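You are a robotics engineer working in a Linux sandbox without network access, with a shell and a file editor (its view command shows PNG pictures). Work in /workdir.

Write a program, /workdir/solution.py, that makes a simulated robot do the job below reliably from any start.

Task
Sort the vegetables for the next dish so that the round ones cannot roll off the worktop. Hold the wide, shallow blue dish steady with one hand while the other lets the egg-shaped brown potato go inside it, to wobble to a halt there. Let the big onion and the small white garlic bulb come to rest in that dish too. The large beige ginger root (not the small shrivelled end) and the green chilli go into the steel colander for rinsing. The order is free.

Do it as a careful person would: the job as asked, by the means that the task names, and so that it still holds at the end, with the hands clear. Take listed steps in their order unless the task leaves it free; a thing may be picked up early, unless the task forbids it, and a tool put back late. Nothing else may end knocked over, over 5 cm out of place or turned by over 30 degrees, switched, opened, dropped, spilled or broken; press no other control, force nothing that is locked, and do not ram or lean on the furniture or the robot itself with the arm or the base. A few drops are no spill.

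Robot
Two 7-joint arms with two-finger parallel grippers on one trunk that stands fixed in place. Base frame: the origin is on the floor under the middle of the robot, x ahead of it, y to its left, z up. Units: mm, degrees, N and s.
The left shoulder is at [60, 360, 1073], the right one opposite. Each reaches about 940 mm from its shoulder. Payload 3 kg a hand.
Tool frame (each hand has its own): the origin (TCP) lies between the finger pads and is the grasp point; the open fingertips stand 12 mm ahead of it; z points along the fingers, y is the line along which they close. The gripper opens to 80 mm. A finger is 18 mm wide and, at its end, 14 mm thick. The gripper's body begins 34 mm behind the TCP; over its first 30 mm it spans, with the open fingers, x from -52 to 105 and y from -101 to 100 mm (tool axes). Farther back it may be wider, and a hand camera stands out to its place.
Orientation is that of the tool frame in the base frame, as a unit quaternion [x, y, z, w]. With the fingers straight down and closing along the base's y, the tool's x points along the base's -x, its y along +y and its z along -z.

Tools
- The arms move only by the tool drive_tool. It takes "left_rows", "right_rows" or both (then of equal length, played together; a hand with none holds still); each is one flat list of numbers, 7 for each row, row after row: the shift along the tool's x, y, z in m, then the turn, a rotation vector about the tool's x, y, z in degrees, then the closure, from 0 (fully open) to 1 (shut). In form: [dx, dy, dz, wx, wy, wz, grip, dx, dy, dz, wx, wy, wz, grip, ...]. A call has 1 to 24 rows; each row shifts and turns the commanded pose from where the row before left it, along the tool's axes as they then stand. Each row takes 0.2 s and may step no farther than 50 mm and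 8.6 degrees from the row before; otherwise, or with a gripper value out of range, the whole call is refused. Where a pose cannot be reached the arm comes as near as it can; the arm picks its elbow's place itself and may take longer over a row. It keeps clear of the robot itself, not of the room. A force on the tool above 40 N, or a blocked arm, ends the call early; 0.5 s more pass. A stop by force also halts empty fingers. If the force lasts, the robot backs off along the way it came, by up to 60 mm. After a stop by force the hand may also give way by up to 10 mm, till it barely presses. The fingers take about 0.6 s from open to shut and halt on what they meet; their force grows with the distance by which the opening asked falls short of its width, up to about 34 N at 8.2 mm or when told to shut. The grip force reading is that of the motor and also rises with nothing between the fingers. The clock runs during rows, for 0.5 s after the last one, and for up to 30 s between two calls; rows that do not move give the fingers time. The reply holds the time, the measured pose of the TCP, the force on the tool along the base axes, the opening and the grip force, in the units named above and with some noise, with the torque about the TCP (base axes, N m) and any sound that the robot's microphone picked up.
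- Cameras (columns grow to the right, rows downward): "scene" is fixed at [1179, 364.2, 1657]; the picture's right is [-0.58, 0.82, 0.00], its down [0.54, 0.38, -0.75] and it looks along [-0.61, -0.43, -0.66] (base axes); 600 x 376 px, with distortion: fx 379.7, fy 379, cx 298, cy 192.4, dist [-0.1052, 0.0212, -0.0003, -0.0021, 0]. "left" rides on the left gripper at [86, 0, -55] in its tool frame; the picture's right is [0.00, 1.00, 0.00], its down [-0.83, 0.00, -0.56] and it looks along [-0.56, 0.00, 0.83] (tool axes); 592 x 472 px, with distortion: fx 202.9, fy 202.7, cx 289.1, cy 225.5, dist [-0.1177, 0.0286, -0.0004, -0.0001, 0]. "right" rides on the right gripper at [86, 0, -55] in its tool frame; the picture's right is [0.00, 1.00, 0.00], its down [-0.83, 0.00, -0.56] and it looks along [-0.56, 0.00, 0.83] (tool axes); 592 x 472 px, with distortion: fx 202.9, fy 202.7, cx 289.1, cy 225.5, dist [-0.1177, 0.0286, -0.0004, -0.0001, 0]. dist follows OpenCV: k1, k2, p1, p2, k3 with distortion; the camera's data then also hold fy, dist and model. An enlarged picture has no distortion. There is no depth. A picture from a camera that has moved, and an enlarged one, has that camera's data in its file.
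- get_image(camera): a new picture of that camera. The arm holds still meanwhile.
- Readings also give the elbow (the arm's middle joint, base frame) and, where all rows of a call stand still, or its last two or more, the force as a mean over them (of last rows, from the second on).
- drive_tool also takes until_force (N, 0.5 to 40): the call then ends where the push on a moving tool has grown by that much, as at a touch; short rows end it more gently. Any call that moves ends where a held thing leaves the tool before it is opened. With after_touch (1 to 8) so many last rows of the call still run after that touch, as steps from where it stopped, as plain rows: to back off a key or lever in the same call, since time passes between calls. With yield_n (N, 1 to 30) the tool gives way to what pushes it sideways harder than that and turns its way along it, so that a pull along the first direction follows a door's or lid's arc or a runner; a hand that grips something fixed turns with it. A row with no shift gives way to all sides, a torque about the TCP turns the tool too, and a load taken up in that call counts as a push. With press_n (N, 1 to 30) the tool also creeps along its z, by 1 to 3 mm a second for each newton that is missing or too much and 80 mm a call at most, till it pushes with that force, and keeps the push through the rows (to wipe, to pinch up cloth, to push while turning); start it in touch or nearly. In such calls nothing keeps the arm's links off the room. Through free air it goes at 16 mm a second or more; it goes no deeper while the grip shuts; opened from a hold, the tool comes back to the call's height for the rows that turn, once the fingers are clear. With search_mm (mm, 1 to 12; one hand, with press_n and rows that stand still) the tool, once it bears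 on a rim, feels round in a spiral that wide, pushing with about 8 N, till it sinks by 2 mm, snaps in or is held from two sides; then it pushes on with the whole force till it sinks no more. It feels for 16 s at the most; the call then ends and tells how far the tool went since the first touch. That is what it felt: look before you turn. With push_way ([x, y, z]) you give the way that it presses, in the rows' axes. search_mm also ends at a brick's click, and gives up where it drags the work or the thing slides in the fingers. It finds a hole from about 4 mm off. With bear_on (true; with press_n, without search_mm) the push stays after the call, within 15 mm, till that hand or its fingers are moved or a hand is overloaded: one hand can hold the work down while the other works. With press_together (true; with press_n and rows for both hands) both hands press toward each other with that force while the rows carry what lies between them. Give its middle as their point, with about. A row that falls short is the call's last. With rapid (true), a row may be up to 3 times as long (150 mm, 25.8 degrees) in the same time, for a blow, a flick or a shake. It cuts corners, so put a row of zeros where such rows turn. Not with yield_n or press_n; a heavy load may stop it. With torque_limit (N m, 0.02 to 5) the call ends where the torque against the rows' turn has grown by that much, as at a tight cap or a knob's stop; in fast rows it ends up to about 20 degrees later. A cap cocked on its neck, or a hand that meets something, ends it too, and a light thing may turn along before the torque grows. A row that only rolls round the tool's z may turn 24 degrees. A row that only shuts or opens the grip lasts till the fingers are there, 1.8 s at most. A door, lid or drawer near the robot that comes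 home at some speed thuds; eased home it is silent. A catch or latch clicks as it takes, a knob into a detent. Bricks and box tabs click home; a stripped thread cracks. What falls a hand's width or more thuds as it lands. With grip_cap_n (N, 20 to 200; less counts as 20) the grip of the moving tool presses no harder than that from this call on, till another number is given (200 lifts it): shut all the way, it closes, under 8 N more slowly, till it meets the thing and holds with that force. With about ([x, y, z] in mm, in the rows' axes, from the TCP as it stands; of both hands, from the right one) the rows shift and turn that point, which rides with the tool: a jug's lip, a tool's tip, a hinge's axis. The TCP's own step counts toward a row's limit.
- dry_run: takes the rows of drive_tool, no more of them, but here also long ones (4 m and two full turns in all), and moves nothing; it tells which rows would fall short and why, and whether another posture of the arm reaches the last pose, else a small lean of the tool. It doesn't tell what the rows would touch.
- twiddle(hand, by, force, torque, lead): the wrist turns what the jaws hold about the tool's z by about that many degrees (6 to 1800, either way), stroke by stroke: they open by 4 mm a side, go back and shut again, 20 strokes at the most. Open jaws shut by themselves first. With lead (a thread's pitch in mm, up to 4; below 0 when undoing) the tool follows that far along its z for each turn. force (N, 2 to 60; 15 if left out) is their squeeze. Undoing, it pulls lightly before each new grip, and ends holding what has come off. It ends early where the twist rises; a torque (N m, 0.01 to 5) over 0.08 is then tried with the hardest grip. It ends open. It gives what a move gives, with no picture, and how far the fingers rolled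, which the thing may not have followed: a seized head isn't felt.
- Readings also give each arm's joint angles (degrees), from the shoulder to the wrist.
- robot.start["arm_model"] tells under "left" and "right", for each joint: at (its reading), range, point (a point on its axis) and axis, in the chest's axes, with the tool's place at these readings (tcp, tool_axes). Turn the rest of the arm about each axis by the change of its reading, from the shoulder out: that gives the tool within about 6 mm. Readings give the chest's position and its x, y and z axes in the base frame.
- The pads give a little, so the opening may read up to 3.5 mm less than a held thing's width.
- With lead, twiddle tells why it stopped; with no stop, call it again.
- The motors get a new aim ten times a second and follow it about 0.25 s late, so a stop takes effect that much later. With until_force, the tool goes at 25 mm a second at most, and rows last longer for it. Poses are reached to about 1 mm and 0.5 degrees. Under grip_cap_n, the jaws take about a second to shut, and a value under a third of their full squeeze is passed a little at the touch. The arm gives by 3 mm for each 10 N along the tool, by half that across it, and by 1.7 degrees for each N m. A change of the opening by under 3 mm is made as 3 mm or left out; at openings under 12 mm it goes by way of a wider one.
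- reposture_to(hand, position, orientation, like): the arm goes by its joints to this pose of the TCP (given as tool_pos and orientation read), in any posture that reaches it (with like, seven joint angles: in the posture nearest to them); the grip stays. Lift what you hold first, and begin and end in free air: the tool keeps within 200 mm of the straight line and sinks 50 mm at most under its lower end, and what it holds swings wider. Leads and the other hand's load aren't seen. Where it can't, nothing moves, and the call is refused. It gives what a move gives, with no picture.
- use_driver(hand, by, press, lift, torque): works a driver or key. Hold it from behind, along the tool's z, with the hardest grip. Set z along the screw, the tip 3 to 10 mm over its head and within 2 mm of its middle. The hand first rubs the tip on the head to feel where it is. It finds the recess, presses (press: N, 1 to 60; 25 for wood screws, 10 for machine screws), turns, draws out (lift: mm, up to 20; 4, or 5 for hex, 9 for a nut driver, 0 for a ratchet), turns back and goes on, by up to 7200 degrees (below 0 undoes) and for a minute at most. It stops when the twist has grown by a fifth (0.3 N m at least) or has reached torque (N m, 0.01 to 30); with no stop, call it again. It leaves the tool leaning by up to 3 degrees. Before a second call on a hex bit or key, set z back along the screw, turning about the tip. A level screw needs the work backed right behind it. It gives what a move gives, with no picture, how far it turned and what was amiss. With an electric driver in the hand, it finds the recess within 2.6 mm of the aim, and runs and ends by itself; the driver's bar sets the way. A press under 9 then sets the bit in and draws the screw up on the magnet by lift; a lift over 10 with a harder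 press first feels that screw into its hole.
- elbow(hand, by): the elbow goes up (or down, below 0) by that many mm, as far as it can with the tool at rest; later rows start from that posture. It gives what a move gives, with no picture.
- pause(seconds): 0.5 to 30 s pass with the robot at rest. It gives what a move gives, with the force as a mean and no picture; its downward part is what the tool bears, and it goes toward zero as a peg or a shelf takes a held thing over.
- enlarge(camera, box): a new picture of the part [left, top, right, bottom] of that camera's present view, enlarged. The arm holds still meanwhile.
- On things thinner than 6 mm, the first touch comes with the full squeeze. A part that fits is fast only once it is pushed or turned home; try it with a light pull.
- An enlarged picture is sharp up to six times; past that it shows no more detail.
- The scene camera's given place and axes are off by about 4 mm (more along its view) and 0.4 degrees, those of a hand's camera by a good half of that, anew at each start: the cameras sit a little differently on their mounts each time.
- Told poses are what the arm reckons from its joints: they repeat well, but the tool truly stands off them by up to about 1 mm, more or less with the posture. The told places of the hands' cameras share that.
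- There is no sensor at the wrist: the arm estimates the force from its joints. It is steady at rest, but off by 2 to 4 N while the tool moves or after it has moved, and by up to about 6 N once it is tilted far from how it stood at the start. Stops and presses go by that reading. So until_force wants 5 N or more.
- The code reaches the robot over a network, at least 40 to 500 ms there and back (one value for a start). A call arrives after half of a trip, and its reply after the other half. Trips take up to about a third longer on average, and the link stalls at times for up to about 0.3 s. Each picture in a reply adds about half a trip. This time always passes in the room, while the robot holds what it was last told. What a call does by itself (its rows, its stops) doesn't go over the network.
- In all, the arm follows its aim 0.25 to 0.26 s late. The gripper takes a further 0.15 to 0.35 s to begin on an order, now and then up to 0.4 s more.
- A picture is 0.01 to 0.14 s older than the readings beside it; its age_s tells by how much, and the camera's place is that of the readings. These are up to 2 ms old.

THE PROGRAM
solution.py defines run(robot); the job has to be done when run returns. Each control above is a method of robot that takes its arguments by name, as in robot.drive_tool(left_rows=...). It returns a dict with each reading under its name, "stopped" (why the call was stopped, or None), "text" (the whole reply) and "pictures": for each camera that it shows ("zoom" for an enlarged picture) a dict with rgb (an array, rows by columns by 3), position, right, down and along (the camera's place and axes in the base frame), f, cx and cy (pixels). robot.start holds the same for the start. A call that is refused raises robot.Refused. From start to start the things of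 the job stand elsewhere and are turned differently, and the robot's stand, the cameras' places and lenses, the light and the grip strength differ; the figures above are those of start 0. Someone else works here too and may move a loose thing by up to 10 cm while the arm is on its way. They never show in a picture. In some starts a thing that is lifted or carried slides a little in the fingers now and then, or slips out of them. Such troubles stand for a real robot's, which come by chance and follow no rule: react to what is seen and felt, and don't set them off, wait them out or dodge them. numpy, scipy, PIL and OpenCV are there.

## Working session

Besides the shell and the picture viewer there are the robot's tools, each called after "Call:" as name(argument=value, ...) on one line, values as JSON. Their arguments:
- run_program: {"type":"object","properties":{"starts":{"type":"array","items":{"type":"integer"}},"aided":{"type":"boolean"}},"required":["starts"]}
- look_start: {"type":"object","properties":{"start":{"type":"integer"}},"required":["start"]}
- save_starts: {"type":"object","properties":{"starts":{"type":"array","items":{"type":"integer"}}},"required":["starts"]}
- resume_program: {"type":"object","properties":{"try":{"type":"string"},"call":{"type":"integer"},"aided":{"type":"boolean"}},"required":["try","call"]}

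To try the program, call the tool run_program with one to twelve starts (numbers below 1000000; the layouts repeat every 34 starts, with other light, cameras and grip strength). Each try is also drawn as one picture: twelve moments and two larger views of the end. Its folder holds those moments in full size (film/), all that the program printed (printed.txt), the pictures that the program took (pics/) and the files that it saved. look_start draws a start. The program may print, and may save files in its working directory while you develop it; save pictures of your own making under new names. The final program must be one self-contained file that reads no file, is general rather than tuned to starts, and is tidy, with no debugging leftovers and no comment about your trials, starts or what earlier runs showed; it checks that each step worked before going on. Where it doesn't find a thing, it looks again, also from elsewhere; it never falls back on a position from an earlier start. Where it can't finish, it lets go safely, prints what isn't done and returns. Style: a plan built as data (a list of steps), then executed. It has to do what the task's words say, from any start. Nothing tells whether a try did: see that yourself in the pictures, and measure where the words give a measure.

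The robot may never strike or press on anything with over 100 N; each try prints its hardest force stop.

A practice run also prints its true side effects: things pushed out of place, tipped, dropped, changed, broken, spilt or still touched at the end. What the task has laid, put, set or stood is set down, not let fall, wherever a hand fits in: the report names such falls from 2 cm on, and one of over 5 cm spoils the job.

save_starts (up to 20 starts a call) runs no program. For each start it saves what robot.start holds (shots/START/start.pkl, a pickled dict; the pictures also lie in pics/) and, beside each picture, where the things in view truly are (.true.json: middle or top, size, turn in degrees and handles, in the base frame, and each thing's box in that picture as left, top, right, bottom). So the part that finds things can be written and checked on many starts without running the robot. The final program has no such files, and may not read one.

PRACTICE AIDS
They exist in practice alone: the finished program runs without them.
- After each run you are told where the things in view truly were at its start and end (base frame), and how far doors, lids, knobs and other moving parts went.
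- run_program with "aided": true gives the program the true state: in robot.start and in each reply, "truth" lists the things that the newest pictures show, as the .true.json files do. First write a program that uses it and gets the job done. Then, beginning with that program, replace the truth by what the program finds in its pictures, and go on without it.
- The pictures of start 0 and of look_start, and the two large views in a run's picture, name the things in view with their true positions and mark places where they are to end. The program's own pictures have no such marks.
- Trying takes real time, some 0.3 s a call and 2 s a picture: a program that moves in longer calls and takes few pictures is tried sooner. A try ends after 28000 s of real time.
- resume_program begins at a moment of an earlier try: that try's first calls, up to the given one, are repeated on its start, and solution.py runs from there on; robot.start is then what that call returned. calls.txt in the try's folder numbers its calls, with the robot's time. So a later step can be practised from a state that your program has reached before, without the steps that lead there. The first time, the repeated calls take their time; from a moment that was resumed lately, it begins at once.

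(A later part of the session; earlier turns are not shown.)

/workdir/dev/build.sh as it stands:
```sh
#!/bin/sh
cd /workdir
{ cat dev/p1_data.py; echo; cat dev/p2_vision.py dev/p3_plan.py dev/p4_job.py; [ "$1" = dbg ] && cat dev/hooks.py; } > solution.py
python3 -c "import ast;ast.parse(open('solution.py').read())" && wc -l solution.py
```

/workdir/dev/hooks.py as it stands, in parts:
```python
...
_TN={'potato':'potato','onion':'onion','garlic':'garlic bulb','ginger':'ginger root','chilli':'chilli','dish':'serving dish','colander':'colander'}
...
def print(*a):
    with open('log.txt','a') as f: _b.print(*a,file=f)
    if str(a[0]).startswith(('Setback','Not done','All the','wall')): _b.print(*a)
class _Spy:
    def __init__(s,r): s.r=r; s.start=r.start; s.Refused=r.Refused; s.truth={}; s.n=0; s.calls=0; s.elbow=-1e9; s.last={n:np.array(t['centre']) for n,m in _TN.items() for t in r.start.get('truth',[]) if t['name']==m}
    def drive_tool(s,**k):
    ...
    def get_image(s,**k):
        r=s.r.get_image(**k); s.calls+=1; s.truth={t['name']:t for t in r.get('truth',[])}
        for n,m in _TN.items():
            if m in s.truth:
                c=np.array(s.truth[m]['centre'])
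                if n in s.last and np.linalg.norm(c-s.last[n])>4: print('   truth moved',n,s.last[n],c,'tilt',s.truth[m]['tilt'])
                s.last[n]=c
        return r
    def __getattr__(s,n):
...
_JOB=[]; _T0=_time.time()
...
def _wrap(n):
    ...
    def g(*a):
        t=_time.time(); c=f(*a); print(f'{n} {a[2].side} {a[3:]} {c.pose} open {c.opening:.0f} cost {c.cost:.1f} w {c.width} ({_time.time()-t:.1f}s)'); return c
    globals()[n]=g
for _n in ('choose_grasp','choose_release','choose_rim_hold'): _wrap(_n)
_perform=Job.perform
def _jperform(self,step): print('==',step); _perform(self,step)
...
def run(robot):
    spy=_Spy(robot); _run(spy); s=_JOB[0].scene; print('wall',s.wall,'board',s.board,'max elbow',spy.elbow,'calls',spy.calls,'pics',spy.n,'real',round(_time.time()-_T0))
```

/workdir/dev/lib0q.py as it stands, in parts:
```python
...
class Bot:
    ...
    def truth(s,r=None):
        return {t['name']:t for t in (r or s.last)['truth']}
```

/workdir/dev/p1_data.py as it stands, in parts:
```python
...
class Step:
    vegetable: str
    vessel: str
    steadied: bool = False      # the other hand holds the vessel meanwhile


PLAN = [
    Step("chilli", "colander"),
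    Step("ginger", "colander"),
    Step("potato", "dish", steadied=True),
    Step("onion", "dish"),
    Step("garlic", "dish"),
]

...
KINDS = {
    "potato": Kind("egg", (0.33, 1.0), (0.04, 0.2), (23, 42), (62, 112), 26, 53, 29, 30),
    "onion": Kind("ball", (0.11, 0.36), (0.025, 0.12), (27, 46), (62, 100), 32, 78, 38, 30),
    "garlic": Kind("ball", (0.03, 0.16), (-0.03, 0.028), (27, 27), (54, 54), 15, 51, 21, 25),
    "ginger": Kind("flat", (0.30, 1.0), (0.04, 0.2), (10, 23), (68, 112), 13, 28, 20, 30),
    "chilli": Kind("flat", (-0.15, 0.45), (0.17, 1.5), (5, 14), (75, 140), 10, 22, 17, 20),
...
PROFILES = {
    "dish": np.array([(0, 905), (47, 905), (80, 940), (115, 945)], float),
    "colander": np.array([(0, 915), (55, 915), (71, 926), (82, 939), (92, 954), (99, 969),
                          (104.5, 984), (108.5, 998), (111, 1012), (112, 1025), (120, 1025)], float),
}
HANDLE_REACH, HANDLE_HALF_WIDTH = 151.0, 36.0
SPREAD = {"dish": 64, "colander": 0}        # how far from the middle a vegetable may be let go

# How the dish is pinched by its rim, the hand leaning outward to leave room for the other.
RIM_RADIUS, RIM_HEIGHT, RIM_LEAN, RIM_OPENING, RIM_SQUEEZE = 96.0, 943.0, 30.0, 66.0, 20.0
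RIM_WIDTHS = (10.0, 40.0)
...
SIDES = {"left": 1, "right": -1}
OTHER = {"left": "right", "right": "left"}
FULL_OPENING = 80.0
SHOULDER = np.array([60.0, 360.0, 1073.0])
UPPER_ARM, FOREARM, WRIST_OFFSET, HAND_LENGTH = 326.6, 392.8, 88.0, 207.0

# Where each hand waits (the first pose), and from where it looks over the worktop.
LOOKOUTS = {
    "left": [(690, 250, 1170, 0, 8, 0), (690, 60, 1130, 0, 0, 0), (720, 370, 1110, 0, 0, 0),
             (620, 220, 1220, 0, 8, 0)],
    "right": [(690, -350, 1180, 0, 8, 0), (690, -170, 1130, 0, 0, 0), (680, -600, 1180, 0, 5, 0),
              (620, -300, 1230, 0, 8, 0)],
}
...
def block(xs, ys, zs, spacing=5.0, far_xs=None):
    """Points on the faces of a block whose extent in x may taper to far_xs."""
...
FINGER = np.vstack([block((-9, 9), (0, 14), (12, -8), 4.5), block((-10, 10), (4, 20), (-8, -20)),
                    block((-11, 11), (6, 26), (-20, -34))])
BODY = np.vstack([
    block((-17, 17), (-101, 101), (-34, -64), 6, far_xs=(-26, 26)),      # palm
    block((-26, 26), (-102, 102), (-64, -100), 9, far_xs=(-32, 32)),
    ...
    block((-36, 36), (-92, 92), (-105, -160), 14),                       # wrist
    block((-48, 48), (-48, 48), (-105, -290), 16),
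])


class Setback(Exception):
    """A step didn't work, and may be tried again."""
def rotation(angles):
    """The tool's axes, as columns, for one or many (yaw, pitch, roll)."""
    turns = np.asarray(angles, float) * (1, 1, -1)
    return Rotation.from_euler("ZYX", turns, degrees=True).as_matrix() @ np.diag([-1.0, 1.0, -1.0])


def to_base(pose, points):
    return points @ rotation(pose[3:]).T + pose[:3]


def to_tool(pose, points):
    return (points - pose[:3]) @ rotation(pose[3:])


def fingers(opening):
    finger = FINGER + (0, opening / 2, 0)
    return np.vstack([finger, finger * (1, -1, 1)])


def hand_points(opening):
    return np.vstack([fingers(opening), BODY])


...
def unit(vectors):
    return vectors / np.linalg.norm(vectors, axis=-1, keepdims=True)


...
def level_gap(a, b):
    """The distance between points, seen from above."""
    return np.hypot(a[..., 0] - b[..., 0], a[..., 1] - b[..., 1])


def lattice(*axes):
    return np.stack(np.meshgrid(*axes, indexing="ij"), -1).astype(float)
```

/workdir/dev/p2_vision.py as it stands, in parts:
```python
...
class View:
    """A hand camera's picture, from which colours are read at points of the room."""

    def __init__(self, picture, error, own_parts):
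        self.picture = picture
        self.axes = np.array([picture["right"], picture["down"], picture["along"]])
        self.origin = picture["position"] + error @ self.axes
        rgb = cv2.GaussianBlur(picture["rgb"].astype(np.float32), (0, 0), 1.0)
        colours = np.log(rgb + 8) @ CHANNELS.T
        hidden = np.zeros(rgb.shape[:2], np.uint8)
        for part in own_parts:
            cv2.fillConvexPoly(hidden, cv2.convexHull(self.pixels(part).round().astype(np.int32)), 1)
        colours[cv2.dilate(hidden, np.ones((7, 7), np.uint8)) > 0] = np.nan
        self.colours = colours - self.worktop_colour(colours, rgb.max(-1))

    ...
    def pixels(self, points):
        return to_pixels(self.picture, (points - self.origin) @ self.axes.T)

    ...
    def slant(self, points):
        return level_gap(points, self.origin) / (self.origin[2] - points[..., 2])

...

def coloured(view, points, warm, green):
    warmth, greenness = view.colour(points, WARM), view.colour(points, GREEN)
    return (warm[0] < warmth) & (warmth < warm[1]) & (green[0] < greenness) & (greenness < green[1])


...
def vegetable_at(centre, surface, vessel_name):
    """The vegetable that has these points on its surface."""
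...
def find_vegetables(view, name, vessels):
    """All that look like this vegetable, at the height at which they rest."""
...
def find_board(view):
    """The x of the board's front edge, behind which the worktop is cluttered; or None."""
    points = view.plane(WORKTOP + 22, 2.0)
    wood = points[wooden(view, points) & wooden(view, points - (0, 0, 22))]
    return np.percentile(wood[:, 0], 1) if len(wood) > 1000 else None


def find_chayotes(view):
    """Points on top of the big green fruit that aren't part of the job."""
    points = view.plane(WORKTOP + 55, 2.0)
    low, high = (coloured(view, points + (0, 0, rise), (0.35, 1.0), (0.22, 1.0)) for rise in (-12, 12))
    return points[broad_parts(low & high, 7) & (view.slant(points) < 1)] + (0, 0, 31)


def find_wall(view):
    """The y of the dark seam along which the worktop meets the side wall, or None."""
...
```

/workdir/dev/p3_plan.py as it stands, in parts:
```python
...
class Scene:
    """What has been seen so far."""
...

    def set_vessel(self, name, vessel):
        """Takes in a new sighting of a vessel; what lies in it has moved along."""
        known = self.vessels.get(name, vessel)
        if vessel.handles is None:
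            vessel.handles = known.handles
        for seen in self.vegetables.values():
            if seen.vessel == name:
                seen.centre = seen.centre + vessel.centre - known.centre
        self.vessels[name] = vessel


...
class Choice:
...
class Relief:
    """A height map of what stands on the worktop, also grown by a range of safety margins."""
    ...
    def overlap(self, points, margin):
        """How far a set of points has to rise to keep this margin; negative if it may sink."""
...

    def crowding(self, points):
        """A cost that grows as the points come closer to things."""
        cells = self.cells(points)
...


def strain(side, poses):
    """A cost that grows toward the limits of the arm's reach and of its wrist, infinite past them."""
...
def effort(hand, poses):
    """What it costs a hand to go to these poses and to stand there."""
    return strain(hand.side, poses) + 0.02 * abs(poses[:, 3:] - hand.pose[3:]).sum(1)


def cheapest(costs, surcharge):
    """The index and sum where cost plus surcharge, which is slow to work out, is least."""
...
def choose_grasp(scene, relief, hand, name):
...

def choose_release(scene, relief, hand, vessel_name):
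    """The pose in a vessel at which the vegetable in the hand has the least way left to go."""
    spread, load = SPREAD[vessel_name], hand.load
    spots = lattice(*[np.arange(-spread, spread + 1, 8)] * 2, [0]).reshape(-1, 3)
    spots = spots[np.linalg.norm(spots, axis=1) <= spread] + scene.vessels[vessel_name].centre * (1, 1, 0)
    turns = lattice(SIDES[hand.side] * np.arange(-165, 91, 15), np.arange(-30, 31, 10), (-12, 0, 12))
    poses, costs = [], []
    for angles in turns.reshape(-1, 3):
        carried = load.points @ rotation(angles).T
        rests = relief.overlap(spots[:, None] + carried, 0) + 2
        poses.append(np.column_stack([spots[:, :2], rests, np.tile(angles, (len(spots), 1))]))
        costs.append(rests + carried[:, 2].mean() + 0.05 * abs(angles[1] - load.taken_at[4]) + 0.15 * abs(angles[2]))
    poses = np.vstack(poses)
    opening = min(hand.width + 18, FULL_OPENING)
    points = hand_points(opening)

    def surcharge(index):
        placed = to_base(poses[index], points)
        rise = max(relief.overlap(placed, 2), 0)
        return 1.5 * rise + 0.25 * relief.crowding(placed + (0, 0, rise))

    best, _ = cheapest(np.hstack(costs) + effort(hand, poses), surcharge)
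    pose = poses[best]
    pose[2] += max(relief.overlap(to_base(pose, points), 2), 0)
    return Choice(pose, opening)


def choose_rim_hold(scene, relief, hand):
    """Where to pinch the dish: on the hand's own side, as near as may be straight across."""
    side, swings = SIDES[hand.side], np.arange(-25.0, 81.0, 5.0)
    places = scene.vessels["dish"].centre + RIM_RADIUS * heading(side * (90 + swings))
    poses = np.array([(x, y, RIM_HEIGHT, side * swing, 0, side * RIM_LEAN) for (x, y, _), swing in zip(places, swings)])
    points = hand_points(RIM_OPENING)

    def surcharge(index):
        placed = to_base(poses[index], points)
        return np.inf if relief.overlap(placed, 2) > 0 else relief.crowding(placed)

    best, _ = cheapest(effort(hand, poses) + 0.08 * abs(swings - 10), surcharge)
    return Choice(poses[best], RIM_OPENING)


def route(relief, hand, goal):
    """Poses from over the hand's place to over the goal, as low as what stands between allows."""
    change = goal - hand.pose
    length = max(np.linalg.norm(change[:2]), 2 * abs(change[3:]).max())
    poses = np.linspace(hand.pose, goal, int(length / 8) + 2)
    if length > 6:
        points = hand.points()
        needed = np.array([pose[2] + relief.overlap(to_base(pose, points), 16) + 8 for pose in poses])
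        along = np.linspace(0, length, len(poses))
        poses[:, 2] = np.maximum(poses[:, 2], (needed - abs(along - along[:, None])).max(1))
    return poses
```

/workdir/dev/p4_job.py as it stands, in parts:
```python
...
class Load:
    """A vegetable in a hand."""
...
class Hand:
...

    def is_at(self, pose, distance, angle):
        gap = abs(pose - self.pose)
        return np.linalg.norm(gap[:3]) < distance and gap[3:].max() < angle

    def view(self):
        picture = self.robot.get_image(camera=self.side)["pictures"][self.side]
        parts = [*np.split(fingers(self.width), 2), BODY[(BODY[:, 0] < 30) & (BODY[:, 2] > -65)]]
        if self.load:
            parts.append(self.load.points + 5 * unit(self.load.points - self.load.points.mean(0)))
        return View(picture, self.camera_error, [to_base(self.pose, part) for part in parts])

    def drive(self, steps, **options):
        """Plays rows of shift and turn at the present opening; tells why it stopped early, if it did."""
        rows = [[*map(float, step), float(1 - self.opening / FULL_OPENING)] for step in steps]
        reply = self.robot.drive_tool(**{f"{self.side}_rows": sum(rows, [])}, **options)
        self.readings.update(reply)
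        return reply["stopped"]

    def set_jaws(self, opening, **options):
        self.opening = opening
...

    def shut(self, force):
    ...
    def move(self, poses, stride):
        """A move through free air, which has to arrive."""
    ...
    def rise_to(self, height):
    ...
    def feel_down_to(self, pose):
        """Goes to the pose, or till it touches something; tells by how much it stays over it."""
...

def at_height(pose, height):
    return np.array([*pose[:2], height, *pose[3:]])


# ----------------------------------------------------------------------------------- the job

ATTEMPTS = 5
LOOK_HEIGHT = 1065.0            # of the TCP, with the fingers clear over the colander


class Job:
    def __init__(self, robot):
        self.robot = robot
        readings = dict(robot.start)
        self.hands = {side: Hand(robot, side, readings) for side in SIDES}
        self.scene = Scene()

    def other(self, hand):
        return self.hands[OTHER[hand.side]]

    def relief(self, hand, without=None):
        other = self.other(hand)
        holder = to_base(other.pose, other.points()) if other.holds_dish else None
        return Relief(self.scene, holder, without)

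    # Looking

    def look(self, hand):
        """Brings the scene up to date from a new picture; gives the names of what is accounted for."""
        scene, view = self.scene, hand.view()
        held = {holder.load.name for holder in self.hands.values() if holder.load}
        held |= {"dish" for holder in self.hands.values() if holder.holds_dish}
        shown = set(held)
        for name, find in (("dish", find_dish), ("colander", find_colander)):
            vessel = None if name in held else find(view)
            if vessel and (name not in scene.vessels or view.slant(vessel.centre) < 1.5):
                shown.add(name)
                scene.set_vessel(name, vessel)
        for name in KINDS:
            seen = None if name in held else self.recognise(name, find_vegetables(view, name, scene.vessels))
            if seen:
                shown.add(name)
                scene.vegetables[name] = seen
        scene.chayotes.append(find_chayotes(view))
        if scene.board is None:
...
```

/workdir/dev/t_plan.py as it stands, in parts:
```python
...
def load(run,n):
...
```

View /workdir/runs/011_start1/film.png

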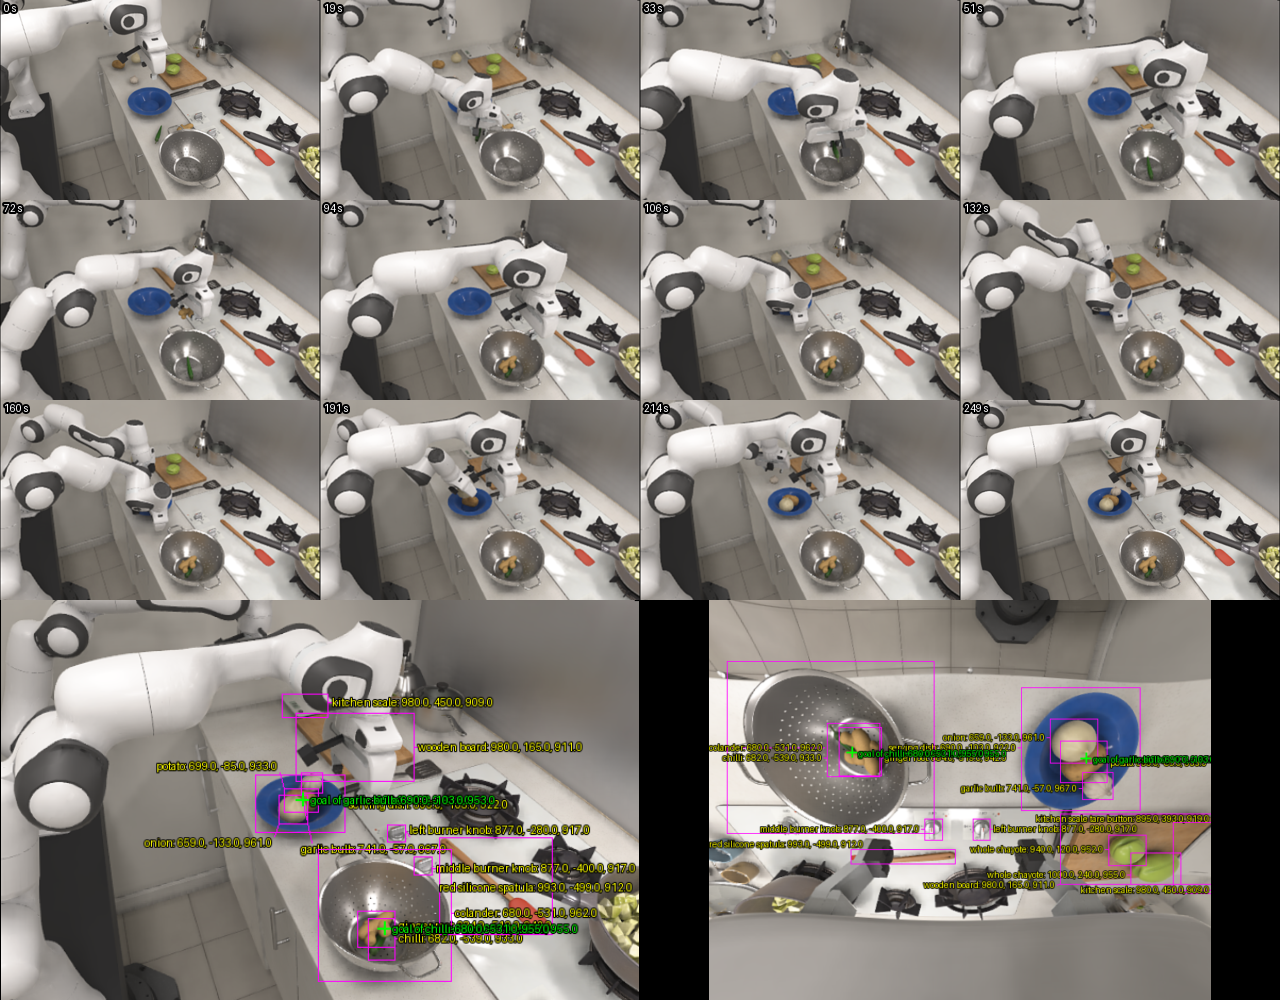

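```bash
cd /workdir && cat runs/011_start1/log.txt | cut -c1-150 | sed -n '120,200p' | grep -v '^  #' ; cat runs/011_start1/printed.txt; ls runs/011_start1/film; cat runs/011_start1/calls.txt | head -5; python3 -c "
import json;d=json.load(open('shots/1/pics/000_scene.true.json'));print(json.dumps(d)[:3000])"
```

```text
LOOK v21 left onion~[0.5 2.1]
choose_grasp left ('onion',) [784.5 376.1 938.8 -90.   30.    0. ] open 80 cost 13.5 w 73.09684235321986 (0.0s)
choose_release left ('dish',) [ 650.2 -133.   965.4 -165.    30.     0. ] open 80 cost 0.0 w None (1.7s)
   truth moved onion [784. 378. 939.] [ 655. -133. 1003.] tilt 0
LOOK v22 left dish~[2.  1.2]
choose_release left ('dish',) [ 652.  -133.8  965.4 -165.    30.     0. ] open 80 cost 0.0 w None (1.6s)
Setback: the left hand fell short: None
== Step(vegetable='onion', vessel='dish', steadied=False)
== Step(vegetable='garlic', vessel='dish', steadied=False)
choose_grasp left ('garlic',) [ 687.7  149.8  920.9 -125.    10.     0. ] open 78 cost 9.4 w 55.98560287612603 (0.0s)
choose_grasp right ('garlic',) [686.2 151.  920.6 170.   20.    0. ] open 78 cost 14.8 w 55.98560287612603 (0.0s)
choose_grasp left ('garlic',) [ 687.7  149.8  920.9 -125.    10.     0. ] open 78 cost 9.4 w 55.98560287612603 (0.0s)
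   truth moved onion [ 655. -133. 1003.] [ 659. -134.  961.] tilt 6
LOOK v23 left garlic~[1.5 0.8]
choose_grasp left ('garlic',) [ 688.9  150.   920.9 -125.    10.     0. ] open 78 cost 9.0 w 55.98560287612603 (0.0s)
LOOK v24 left garlic~[1.2 0.8]
choose_grasp left ('garlic',) [ 688.7  149.9  920.9 -125.    10.     0. ] open 78 cost 9.0 w 55.98560287612603 (0.0s)
choose_release left ('dish',) [ 732.   -53.8  961.4 -150.    20.     0. ] open 72 cost 0.0 w None (1.2s)
   truth moved garlic [688. 150. 926.] [ 731.  -54. 1005.] tilt 10
LOOK v25 left dish~[1.  0.8]
choose_release left ('dish',) [ 739.   -62.2  962.2 -165.    20.     0. ] open 72 cost 0.0 w None (1.0s)
Setback: the left hand fell short: None
== Step(vegetable='garlic', vessel='dish', steadied=False)
   truth moved garlic [ 731.  -54. 1005.] [741. -57. 967.] tilt 9
LOOK v26 left dish~[-0.8  0.9] garlic@dis~[ 7.9 -7.6]
LOOK v27 right colander~[-0.5 -0.4] dish~[ 0.5 -1. ] garlic@dis~[ 3.4 -0.1] ginger@col~[-0.8 -9.8] onion@dis~[1.8 4.5]
All the vegetables are sorted.
wall 546.7977000000001 board 856.0 max elbow 359.3 calls 126 pics 27 real 349
Setback: the left hand fell short: None
Setback: the left hand fell short: None
All the vegetables are sorted.
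wall 546.7977000000001 board 856.0 max elbow 359.3 calls 126 pics 27 real 349
00_0s.png
01_19s.png
02_33s.png
03_51s.png
04_72s.png
05_94s.png
06_106s.png
07_132s.png
08_160s.png
09_191s.png
10_214s.png
11_249s.png
1 2.1 s drive_tool
2 4.0 s drive_tool
3 4.2 s get_image
4 5.3 s get_image
5 9.2 s drive_tool
{"time_s": 0.0, "things": [{"name": "potato", "centre": [650.0, 357.0, 926.0], "size": [91.0, 66.0, 53.0], "yaw": -48.0, "tilt": 0, "foot_top_z": [900.0, 953.0], "box": [209, 113, 234, 129]}, {"name": "serving dish", "centre": [690.0, -100.0, 922.0], "size": [230.0, 226.0, 45.0], "yaw": -90.0, "tilt": 0, "foot_top_z": [900.0, 945.0], "box": [239, 164, 323, 217]}, {"name": "onion", "centre": [784.0, 378.0, 939.0], "size": [74.0, 74.0, 78.0], "yaw": 95.0, "tilt": 0, "foot_top_z": [900.0, 978.0], "box": [245, 98, 264, 119]}, {"name": "garlic bulb", "centre": [688.0, 150.0, 926.0], "size": [56.0, 56.0, 51.0], "yaw": 132.0, "tilt": 0, "foot_top_z": [900.0, 951.0], "box": [242, 141, 260, 158]}, {"name": "ginger root", "centre": [780.0, -328.0, 914.0], "size": [93.0, 66.0, 28.0], "yaw": -173.0, "tilt": 1, "foot_top_z": [900.0, 929.0], "box": [331, 232, 363, 245]}, {"name": "colander", "centre": [680.0, -530.0, 962.0], "size": [300.0, 236.0, 125.0], "yaw": -90.0, "tilt": 0, "foot_top_z": [900.0, 1025.0], "handles": [[680.0, -677.0, 1021.0], [680.0, -383.0, 1021.0]], "box": [298, 234, 423, 358]}, {"name": "chilli", "centre": [649.0, -305.0, 911.0], "size": [124.0, 19.0, 22.0], "yaw": -127.0, "tilt": 0, "foot_top_z": [900.0, 922.0], "box": [290, 236, 303, 271]}, {"name": "left burner knob", "centre": [877.0, -280.0, 917.0], "handles": [[877.0, -280.0, 927.0]], "moves": "turns", "axis": [0.0, 0.0, 1.0], "pivot": [877.0, -280.0, 906.0], "now": 0.0, "shut_open": [0.0, 170.0], "box":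 [363, 211, 380, 227]}, {"name": "middle burner knob", "centre": [877.0, -400.0, 917.0], "handles": [[877.0, -400.0, 927.0]], "moves": "turns", "axis": [0.0, 0.0, 1.0], "pivot": [877.0, -400.0, 906.0], "now": 0.0, "shut_open": [0.0, 170.0], "box": [388, 241, 405, 258]}]}
```

```bash
cd /workdir && cp -r dev dev_v1 && python3 - <<'EOF'
import re
def sub(path, old, new, count=1):
    s=open(path).read(); assert s.count(old)>=1, (path, old[:60]); open(path,'w').write(s.replace(old,new,count))

# ---- data
p='dev/p1_data.py'
sub(p,'''    steadied: bool = False      # the other hand holds the vessel meanwhile
''','''    steadied: bool = False      # the other hand holds the vessel meanwhile
    room_for: str = None        # a vegetable that is to lie beside this one
''')
sub(p,'''    Step("onion", "dish"),
    Step("garlic", "dish"),
''','''    Step("garlic", "dish", room_for="onion"),
    Step("onion", "dish"),
''')
sub(p,'''SPREAD = {"dish": 64, "colander": 0}        # how far from the middle a vegetable may be let go
''','''SPREAD = {"dish": 66, "colander": 0}        # how far from the middle a vegetable may be let go
WELL = {"dish": 78, "colander": 100}        # how far from the middle it may end
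''')
sub(p,'''FULL_OPENING = 80.0
''','''FULL_OPENING = 80.0
RELEASE_GAP = 13.0              # by how much the fingers open to let a thing go
LOOK_HEIGHT = 1065.0            # of the TCP, with the fingers clear over the colander
SIGHT = 150.0                   # how far ahead of the TCP a vessel is best seen
''')
sub(p,'BODY = np.vstack([\n','BODY_PARTS = [\n')
sub(p,'''    block((-48, 48), (-48, 48), (-105, -290), 16),
])
''','''    block((-48, 48), (-48, 48), (-105, -290), 16),
]
BODY = np.vstack(BODY_PARTS)
''')
sub(p,'''def fingers(opening):
    finger = FINGER + (0, opening / 2, 0)
    return np.vstack([finger, finger * (1, -1, 1)])


def hand_points(opening):
    return np.vstack([fingers(opening), BODY])
''','''def at_height(poses, height):
    poses = poses.copy()
    poses[..., 2] = height
    return poses


def fingers(opening):
    finger = FINGER + (0, opening / 2, 0)
    return [finger, finger * (1, -1, 1)]


def hand_points(opening):
    return np.vstack([*fingers(opening), BODY])
''')

# ---- vision
p='dev/p2_vision.py'
sub(p,'def __init__(self, picture, error, own_parts):','def __init__(self, picture, error, hand_parts):')
sub(p,'''        for part in own_parts:
            cv2.fillConvexPoly(hidden, cv2.convexHull(self.pixels(part).round().astype(np.int32)), 1)
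''','''        for part in hand_parts:
            ahead = part[(part - self.origin) @ self.axes[2] > 20]
            if len(ahead):
                cv2.fillConvexPoly(hidden, cv2.convexHull(self.pixels(ahead).round().astype(np.int32)), 1)
''')
sub(p,'''def coloured(view, points, warm, green):''','''VESSEL_FINDERS = {"dish": find_dish, "colander": find_colander}


def coloured(view, points, warm, green):''')

# ---- planning
p='dev/p3_plan.py'
sub(p,'''    def set_vessel(self, name, vessel):''','''    def thing(self, name):
        return self.vessels.get(name) or self.vegetables.get(name)

    def set_vessel(self, name, vessel):''')
sub(p,'''    """What it costs a hand to go to these poses and to stand there."""
    return strain(hand.side, poses) + 0.02 * abs(poses[:, 3:] - hand.pose[3:]).sum(1)
''','''    """What it costs a hand to turn to these poses and to come down on them."""
    worst = np.maximum(strain(hand.side, poses), strain(hand.side, at_height(poses, LOOK_HEIGHT)))
    return worst + 0.02 * abs(poses[:, 3:] - hand.pose[3:]).sum(1)


def stances(hand, pitches, rolls):
    """The (yaw, pitch, roll) that a hand can choose from."""
    return lattice(SIDES[hand.side] * np.arange(-165, 91, 15), pitches, rolls).reshape(-1, 3)
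''')
s=open(p).read()
a=s.index('def choose_release('); b=s.index('def choose_rim_hold(')
s=s[:a]+'''def room_left(scene, relief, spots, radius, name):
    """For each spot that a ball of this radius may take, how high another one then comes to lie."""
    seen = scene.vegetables.get(name)
    if seen is None or seen.vessel:
        return 0
    underside = seen.surface(-KINDS[name].waist)[::13] - seen.centre
    rests = relief.overlap(spots[:, None] + underside, 0)
    apart = level_gap(spots[:, None], spots) > radius + underside[:, :2].max()
    return np.where(apart, rests, rests.max()).min(1)


def choose_release(scene, relief, hand, step):
    """The pose in a vessel from which the vegetable in the hand settles low, with little way to go."""
    spread, load = SPREAD[step.vessel], hand.load
    spots = lattice(*[np.arange(-spread, spread + 1, 6)] * 2, [0]).reshape(-1, 3)
    spots = spots[np.linalg.norm(spots, axis=1) <= spread] + scene.vessels[step.vessel].centre * (1, 1, 0)
    next_rests = room_left(scene, relief, spots, hand.width / 2, step.room_for)
    poses, costs = [], []
    for angles in stances(hand, np.arange(-30, 31, 10), (-12, 0, 12)):
        carried = load.points @ rotation(angles).T
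        middle = carried.mean(0)
        places = spots - middle * (1, 1, 0)
        rests = relief.overlap(places[:, None] + carried[carried[:, 2] <= middle[2]], 0) + 2
        poses.append(np.column_stack([places[:, :2], rests, np.tile(angles, (len(spots), 1))]))
        tilt = 0.05 * abs(angles[1] - load.taken_at[4]) + 0.15 * abs(angles[2])
        costs.append(rests + middle[2] + next_rests + tilt)
    poses = np.vstack(poses)
    opening = min(hand.width + RELEASE_GAP, FULL_OPENING)
    points = hand_points(opening)

    def surcharge(index):
        placed = to_base(poses[index], points)
        rise = max(relief.overlap(placed, 2), 0)
        return 1.5 * rise + 0.25 * relief.crowding(placed + (0, 0, rise))

    best, _ = cheapest(np.hstack(costs) + effort(hand, poses), surcharge)
    pose = poses[best]
    pose[2] += max(relief.overlap(to_base(pose, points), 2), 0)
    return Choice(pose, opening)


def choose_viewpoint(scene, relief, hand, name):
    """A free pose from which the hand's camera looks steeply into a vessel."""
    angles = stances(hand, np.arange(-10, 31, 10), (-12, 0, 12))
    poses = np.hstack([scene.vessels[name].centre - SIGHT * rotation(angles)[..., 2], angles])
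    costs = effort(hand, poses) + 0.15 * abs(angles[:, 1] - 20) + 0.15 * abs(angles[:, 2])
    points = hand.points()
    best, _ = cheapest(costs, lambda index: np.inf if relief.overlap(to_base(poses[index], points), 11) > 0 else 0)
    return poses[best]


'''+s[b:]
a=s.index('def route(')
s=s[:a]+'''def route(relief, hand, goal):
    """Poses from over the hand's place to over the goal, as low as what stands between allows."""
    change = goal - hand.pose
    length = max(np.linalg.norm(change[:2]), 2 * abs(change[3:]).max())
    poses = np.linspace(hand.pose, goal, int(length / 8) + 2)
    # The hand's lean changes evenly in the room, however far the hand turns about the upright.
    turns = np.exp(1j * np.radians(poses[:, 3]))
    leans = np.linspace(*((poses[:, 4] + 1j * poses[:, 5]) * turns)[[0, -1]], len(poses)) / turns
    poses[:, 4], poses[:, 5] = leans.real, leans.imag
    if length > 6:
        points = hand.points()
        margin = next((m for m in (16, 11, 7, 4) if relief.overlap(to_base(goal, points), m) + 8 < 0), 16)
        needed = np.array([pose[2] + relief.overlap(to_base(pose, points), margin) + 8 for pose in poses])
        along = np.linspace(0, length, len(poses))
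        poses[:, 2] = np.maximum(poses[:, 2], (needed - abs(along - along[:, None])).max(1))
    return poses
'''
open(p,'w').write(s)

# ---- job
p='dev/p4_job.py'
s=open(p).read()
a=s.index('    def view(self):'); b=s.index('    def drive(self')
s=s[:a]+s[b:]
s=s.replace('''    def is_at(self, pose, distance, angle):''','''    def parts(self):
        """The same as convex pieces in the base frame, which hide what lies behind them."""
        parts = fingers(self.width) + BODY_PARTS
        if self.load:
            parts.append(self.load.points + 5 * unit(self.load.points - self.load.points.mean(0)))
        return [to_base(self.pose, part) for part in parts]

    def is_at(self, pose, distance, angle):''')
a=s.index('def at_height(pose')
s=s[:a]+'''# ----------------------------------------------------------------------------------- the job

ATTEMPTS = 3


class Job:
    def __init__(self, robot):
        self.robot = robot
        readings = dict(robot.start)
        self.hands = {side: Hand(robot, side, readings) for side in SIDES}
        self.scene = Scene()
        self.carried_out = set()        # the steps whose vegetable was let go in its vessel

    def other(self, hand):
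        return self.hands[OTHER[hand.side]]

    def relief(self, hand, without=None):
        other = self.other(hand)
        holder = to_base(other.pose, other.points()) if other.holds_dish else None
        return Relief(self.scene, holder, without)

    # Looking

    def view(self, hand):
        picture = self.robot.get_image(camera=hand.side)["pictures"][hand.side]
        return View(picture, hand.camera_error, hand.parts() + self.other(hand).parts())

    def look(self, hand):
        """Brings the scene up to date from a new picture; gives the names of what is accounted for."""
        scene, view = self.scene, self.view(hand)
        shown = {holder.load.name for holder in self.hands.values() if holder.load}
        shown |= {"dish" for holder in self.hands.values() if holder.holds_dish}
        for name, find in VESSEL_FINDERS.items():
            vessel = find(view)
            if vessel and (name not in scene.vessels or view.slant(vessel.centre) < 1.5):
                shown.add(name)
                scene.set_vessel(name, vessel)
        for name in KINDS:
            seen = None if name in shown else self.recognise(name, find_vegetables(view, name, scene.vessels))
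            if seen:
                shown.add(name)
                scene.vegetables[name] = seen
        scene.chayotes.append(find_chayotes(view))
        if scene.board is None:
            scene.board = find_board(view)
        if scene.wall is None and hand.side == "left":
            scene.wall = find_wall(view)
        return shown

    def recognise(self, name, sightings):
        """The first sighting that is near where the vegetable was, and isn't another vegetable."""
        known = self.scene.vegetables.get(name)
        others = [seen for other, seen in self.scene.vegetables.items() if other != name]
        for seen in sightings:
            taken = seen.vessel is None and any(level_gap(seen.centre, other.centre) < 20 for other in others)
            if not taken and (known is None or level_gap(seen.centre, known.centre) < 140):
                return seen
        return None

    def search(self, name):
        """Looks from one lookout after the other, till one shows the thing."""
        self.scene.vegetables.pop(name, None)
        for lookouts in zip(*LOOKOUTS.values()):
            for hand, lookout in zip(self.hands.values(), lookouts):
                if not hand.holds_dish:
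                    self.make_way(hand)
                    self.travel(hand, np.array(lookout, float))
                    if name in self.look(hand):
                        return
        raise Setback(f"the {name} is nowhere to be seen")

    def look_into(self, hand, name):
        """Looks into a vessel from above; gives the names of what is accounted for."""
        for _ in range(2):
            self.make_way(hand)
            self.travel(hand, choose_viewpoint(self.scene, self.relief(hand), hand, name))
            shown = self.look(hand)
            if name in shown:
                return shown
            self.search(name)
        raise Setback(f"the {name} can't be made out from above")

    def has_moved(self, hand, name, if_unseen=False):
        """Whether a vessel has left its place, by this hand's camera or else by the other's."""
        for viewer in (hand, self.other(hand)):
            vessel = VESSEL_FINDERS[name](self.view(viewer))
            if vessel:
                return level_gap(vessel.centre, self.scene.vessels[name].centre) > 9
        return if_unseen

    # Getting about

    def travel(self, hand, goal):
        """Goes up, across and down to a pose in free air."""
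        if hand.is_at(goal, 1.0, 1.0):
            return
        poses = route(self.relief(hand), hand, goal)
        hand.rise_to(poses[0, 2])
        hand.move(poses, 22 if hand.load else 40)
        if poses[-1, 2] > goal[2] + 1 and hand.feel_down_to(goal) > 5:
            raise Setback(f"something is in the way of the {hand.side} hand")

    def park(self, hand):
        lookout = np.array(LOOKOUTS[hand.side][0], float)
        if not hand.is_at(lookout, 5, 3):
            self.travel(hand, lookout)

    def make_way(self, hand):
        if not self.other(hand).holds_dish:
            self.park(self.other(hand))

    def home_in(self, hand, name, choose, hover):
        """Comes down over a pose in two stages, each time only once two looks agree on the thing's place."""
        choice, stage = choose(), 0
        for _ in range(7):
            expected = self.scene.thing(name).centre
            self.travel(hand, at_height(choice.pose, choice.pose[2] + hover if stage else LOOK_HEIGHT))
            found = name in self.look(hand)
            if not found:
                hand.rise_to(hand.pose[2] + 50)
                if name not in self.look(hand):
                    self.search(name)
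                    self.make_way(hand)
            choice = choose()
            shift = level_gap(self.scene.thing(name).centre, expected)
            if not found or shift > 25:
                stage = 0
            elif shift < (6 if stage else 12):
                stage += 1
            if stage == 2:
                self.travel(hand, at_height(choice.pose, hand.pose[2]))
                return choice
        raise Setback(f"the {name} doesn't stay where it is")

    # Handling

    def hand_for(self, step):
        """The hand that takes the vegetable best, of those that reach its vessel."""
        costs = {}
        for hand in self.hands.values():
            leaning = lattice([0], (-30, 0, 30), (-25, 0, 25)).reshape(-1, 3)
            over_vessel = np.hstack([np.tile(self.scene.vessels[step.vessel].centre, (len(leaning), 1)), leaning])
            if np.isfinite(strain(hand.side, over_vessel)).any():
                with suppress(Setback):
                    relief = self.relief(hand, step.vegetable)
                    grasp = choose_grasp(self.scene, relief, hand, step.vegetable)
                    costs[hand] = grasp.cost - 0.1 * SIDES[hand.side] * grasp.pose[1]
        if not costs:
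            raise Setback(f"no hand can take the {step.vegetable} to the {step.vessel}")
        return min(costs, key=costs.get)

    def steady_dish(self, hand):
        self.make_way(hand)
        hold = self.home_in(hand, "dish", lambda: choose_rim_hold(self.scene, self.relief(hand, "dish"), hand), 70)
        hand.set_jaws(hold.opening)
        if hand.feel_down_to(hold.pose) > 4:
            raise Setback("the fingers didn't get round the dish's rim")
        if self.has_moved(self.other(hand), "dish"):
            raise Setback("the dish has been moved")
        hand.shut(RIM_SQUEEZE)
        hand.holds_dish = True
        self.check_hold(hand)

    def check_hold(self, hand):
        if not RIM_WIDTHS[0] < hand.width < RIM_WIDTHS[1]:
            raise Setback("the dish isn't held")

    def pick(self, hand, name):
        kind = KINDS[name]
        grasp = self.home_in(hand, name, lambda: choose_grasp(self.scene, self.relief(hand, name), hand, name), 65)
        if grasp.opening < hand.opening - 3:
            hand.set_jaws(grasp.opening)
        if hand.feel_down_to(grasp.pose) > 5:
            raise Setback(f"the hand met something on its way down to the {name}")
        hand.shut(kind.squeeze)
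        if not max(grasp.width - 14, 6) < hand.width < grasp.width + 10:
            raise Setback(f"the fingers didn't close on the {name} as they should")
        seen = self.scene.vegetables.pop(name)
        surface = np.vstack([seen.surface(-kind.waist)[::13], seen.surface(kind.waist)[::13]])
        hand.load = Load(name, to_tool(grasp.pose, surface) + (0, 0, grasp.pose[2] - hand.pose[2]), hand.pose, hand.width)
        hand.rise_to(hand.pose[2] + 20)

    def put(self, hand, step):
        """Lowers the vegetable into its vessel, and lets go if the vessel is still where it was."""
        entry = PROFILES[step.vessel][-1, 1] + 55
        for attempt in range(3):
            release = choose_release(self.scene, self.relief(hand), hand, step)
            self.travel(hand, at_height(release.pose, max(entry, release.pose[2] + 20)))
            if not self.has_moved(hand, step.vessel, if_unseen=attempt == 0 and not step.steadied):
                if hand.feel_down_to(release.pose) < 18 and not self.has_moved(hand, step.vessel):
                    break
            hand.rise_to(LOOK_HEIGHT)
            self.look_into(hand, step.vessel)
        else:
            raise Setback(f"the way into the {step.vessel} is blocked")
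        if step.steadied:
            self.check_hold(self.other(hand))
        self.set_free(hand, step.vessel)
        self.carried_out.add(step)

    def set_free(self, hand, vessel_name=None):
        """Opens the fingers a little round what they carry, and draws them up."""
        load, hand.load = hand.load, None
        points = to_base(hand.pose, load.points)
        self.scene.vegetables[load.name] = vegetable_at(points.mean(0), points, vessel_name)
        hand.set_jaws(min(hand.width + RELEASE_GAP, FULL_OPENING))
        hand.drive(np.zeros((4, 6)))
        hand.move(at_height(hand.pose, hand.pose[2] + 30), 6)
        self.withdraw(hand)

    def withdraw(self, hand):
        hand.rise_to(LOOK_HEIGHT)
        if hand.opening < FULL_OPENING:
            hand.set_jaws(FULL_OPENING)

    def see_at_rest(self, hand, step):
        """Watches the vegetable till it lies still, and checks that it does so in its vessel."""
        name, last = step.vegetable, None
        shown = self.look_into(hand, step.vessel)
        for _ in range(10):
            if name not in shown:
                self.search(name)
                break
            centre = self.scene.vegetables[name].centre
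            if last is not None and level_gap(centre, last) < 1.0:
                break
            last = centre
            self.robot.pause(seconds=1.0)
            shown = self.look(hand)
        if not self.is_done(step):
            self.carried_out.discard(step)
            raise Setback(f"the {name} didn't stay in the {step.vessel}")

    def let_go(self, hand):
        """Leaves the hand empty, open and clear over the worktop."""
        if hand.load:
            place = hand.load.taken_at
            self.travel(hand, at_height(place, place[2] + 30))
            hand.feel_down_to(place)
            self.set_free(hand)
        if hand.opening == 0:
            hand.set_jaws(RIM_OPENING if hand.holds_dish else min(hand.width + RELEASE_GAP, FULL_OPENING))
        hand.holds_dish = False
        self.withdraw(hand)

    # The plan

    def perform(self, step):
        for name in (step.vessel, step.vegetable):
            if self.scene.thing(name) is None:
                self.search(name)
        if self.is_done(step):
            return
        hand = self.hand_for(step)
        if step.steadied:
            self.steady_dish(self.other(hand))
        self.make_way(hand)
        self.pick(hand, step.vegetable)
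        self.put(hand, step)
        self.see_at_rest(hand, step)
        if step.steadied:
            self.let_go(self.other(hand))

    def is_done(self, step):
        seen = self.scene.vegetables.get(step.vegetable)
        if seen is None or seen.vessel != step.vessel or (step.steadied and step not in self.carried_out):
            return False
        return level_gap(seen.centre, self.scene.vessels[step.vessel].centre) < WELL[step.vessel]

    def attempt(self, action, *arguments):
        """Tries an action; after a setback, both hands let go. Tells whether it went through."""
        try:
            action(*arguments)
            return True
        except (Setback, self.robot.Refused) as setback:
            print(f"Setback: {setback}")
        for hand in sorted(self.hands.values(), key=lambda hand: hand.holds_dish):
            with suppress(Setback, self.robot.Refused):
                self.let_go(hand)
        return False

    def survey(self):
        """Looks from both hands' waiting places; gives the names of what is in view."""
        for hand in self.hands.values():
            self.park(hand)
        return set.union(*(self.look(hand) for hand in self.hands.values()))

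    def review(self):
        """Looks at the result, forgets the round vegetables that aren't in view, and clears the hands."""
        shown = self.survey()
        if "dish" in self.scene.vessels:
            hand = self.hands["left" if self.scene.vessels["dish"].centre[1] > 0 else "right"]
            shown |= self.look_into(hand, "dish")
            self.park(hand)
        for name, kind in KINDS.items():
            if kind.shape != "flat" and name not in shown:
                self.scene.vegetables.pop(name, None)

    def execute(self, plan):
        """Works through the plan, and once more through what isn't done; gives what is left then."""
        self.attempt(self.survey)
        for _ in range(2):
            for step in plan:
                for _ in range(ATTEMPTS):
                    if self.attempt(self.perform, step):
                        break
            self.attempt(self.review)
            undone = [step for step in plan if not self.is_done(step)]
            if not undone:
                break
        return undone


def run(robot):
    undone = Job(robot).execute(PLAN)
    for step in undone:
        print(f"Not done: the {step.vegetable} isn't in the {step.vessel}.")
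    if not undone:
        print("All the vegetables are sorted.")
'''
open(p,'w').write(s)

p='dev/hooks.py'
sub(p,"        r=s.r.get_image(**k); s.calls+=1;","        if s.n>95: raise RuntimeError('dev: too many pictures')\n        r=s.r.get_image(**k); s.calls+=1;")
sub(p,"print(f'{n} {a[2].side} {a[3:]} {c.pose} open","print(f'{n} {a[2].side} {[getattr(x,\"vegetable\",x) for x in a[3:]]} {c.pose} open")
sub(p,"_perform=Job.perform","""_hm=Job.has_moved
def _jhm(self,hand,name,**k):
    n0=self.robot.n; r=_hm(self,hand,name,**k); print('has_moved',name,k,r,'views',n0+1,self.robot.n); return r
Job.has_moved=_jhm
def _wrapf(n):
    f=VESSEL_FINDERS[n]
    def g(v):
        r=f(v); tr=_JOB[0].robot.truth.get(_TN[n])
        if r and tr and level_gap(r.centre,np.array(tr['centre']))>4: print('   OFF',n,_JOB[0].robot.n,(r.centre-tr['centre'])[:2],'slant',round(v.slant(r.centre),2))
        return r
    VESSEL_FINDERS[n]=g
for _n in list(VESSEL_FINDERS): _wrapf(_n)
_perform=Job.perform""")
sub(p,"s=_JOB[0].scene; print('wall'","s=_JOB[0].scene; print('END',*[f\"{n} r{level_gap(spy.last[n],spy.last['dish']):.0f} foot{spy.foot.get(n)}\" for n in ('potato','garlic','onion') if n in spy.last and 'dish' in spy.last]); print('wall'")
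sub(p,"                s.last[n]=c\n","                s.last[n]=c; s.foot[n]=s.truth[m]['foot_top_z'][0]\n")
sub(p,"s.truth={}; s.n=0;","s.truth={}; s.foot={}; s.n=0;")
sub(p,"('Setback','Not done','All the','wall')","('Setback','Not done','All the','END')")
EOF
dev/build.sh dbg
python3 - <<'EOF'
import sys; sys.dont_write_bytecode=True
exec(''.join(open(f'/workdir/dev/{f}.py').read() for f in ('p1_data','p2_vision','p3_plan','p4_job')))
import types
np.set_printoptions(precision=2,suppress=True,linewidth=200)
H=types.SimpleNamespace(side='left',pose=np.array([700,300,1000,0,0,25.]),points=lambda:hand_points(80))
r=route(Relief(Scene()),H,np.array([700,200,1000,90,25,0.]))
print(r[::4]); print(rotation(r[::4,3:])[...,2])
EOF
```

```text
1283 solution.py
[[ 700.    300.   1000.      0.      0.     25.  ]
 [ 700.    282.61 1000.     15.65    6.74   24.07]
 [ 700.    265.22 1000.     31.3    12.99   21.36]
 [ 700.    247.83 1000.     46.96   18.27   17.06]
 [ 700.    230.43 1000.     62.61   22.2    11.5 ]
 [ 700.    213.04 1000.     78.26   24.48    5.09]]
[[ 0.   -0.42 -0.91]
 [ 0.01 -0.42 -0.91]
 [ 0.01 -0.42 -0.91]
 [ 0.01 -0.42 -0.91]
 [ 0.01 -0.42 -0.91]
 [ 0.   -0.42 -0.91]]
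```

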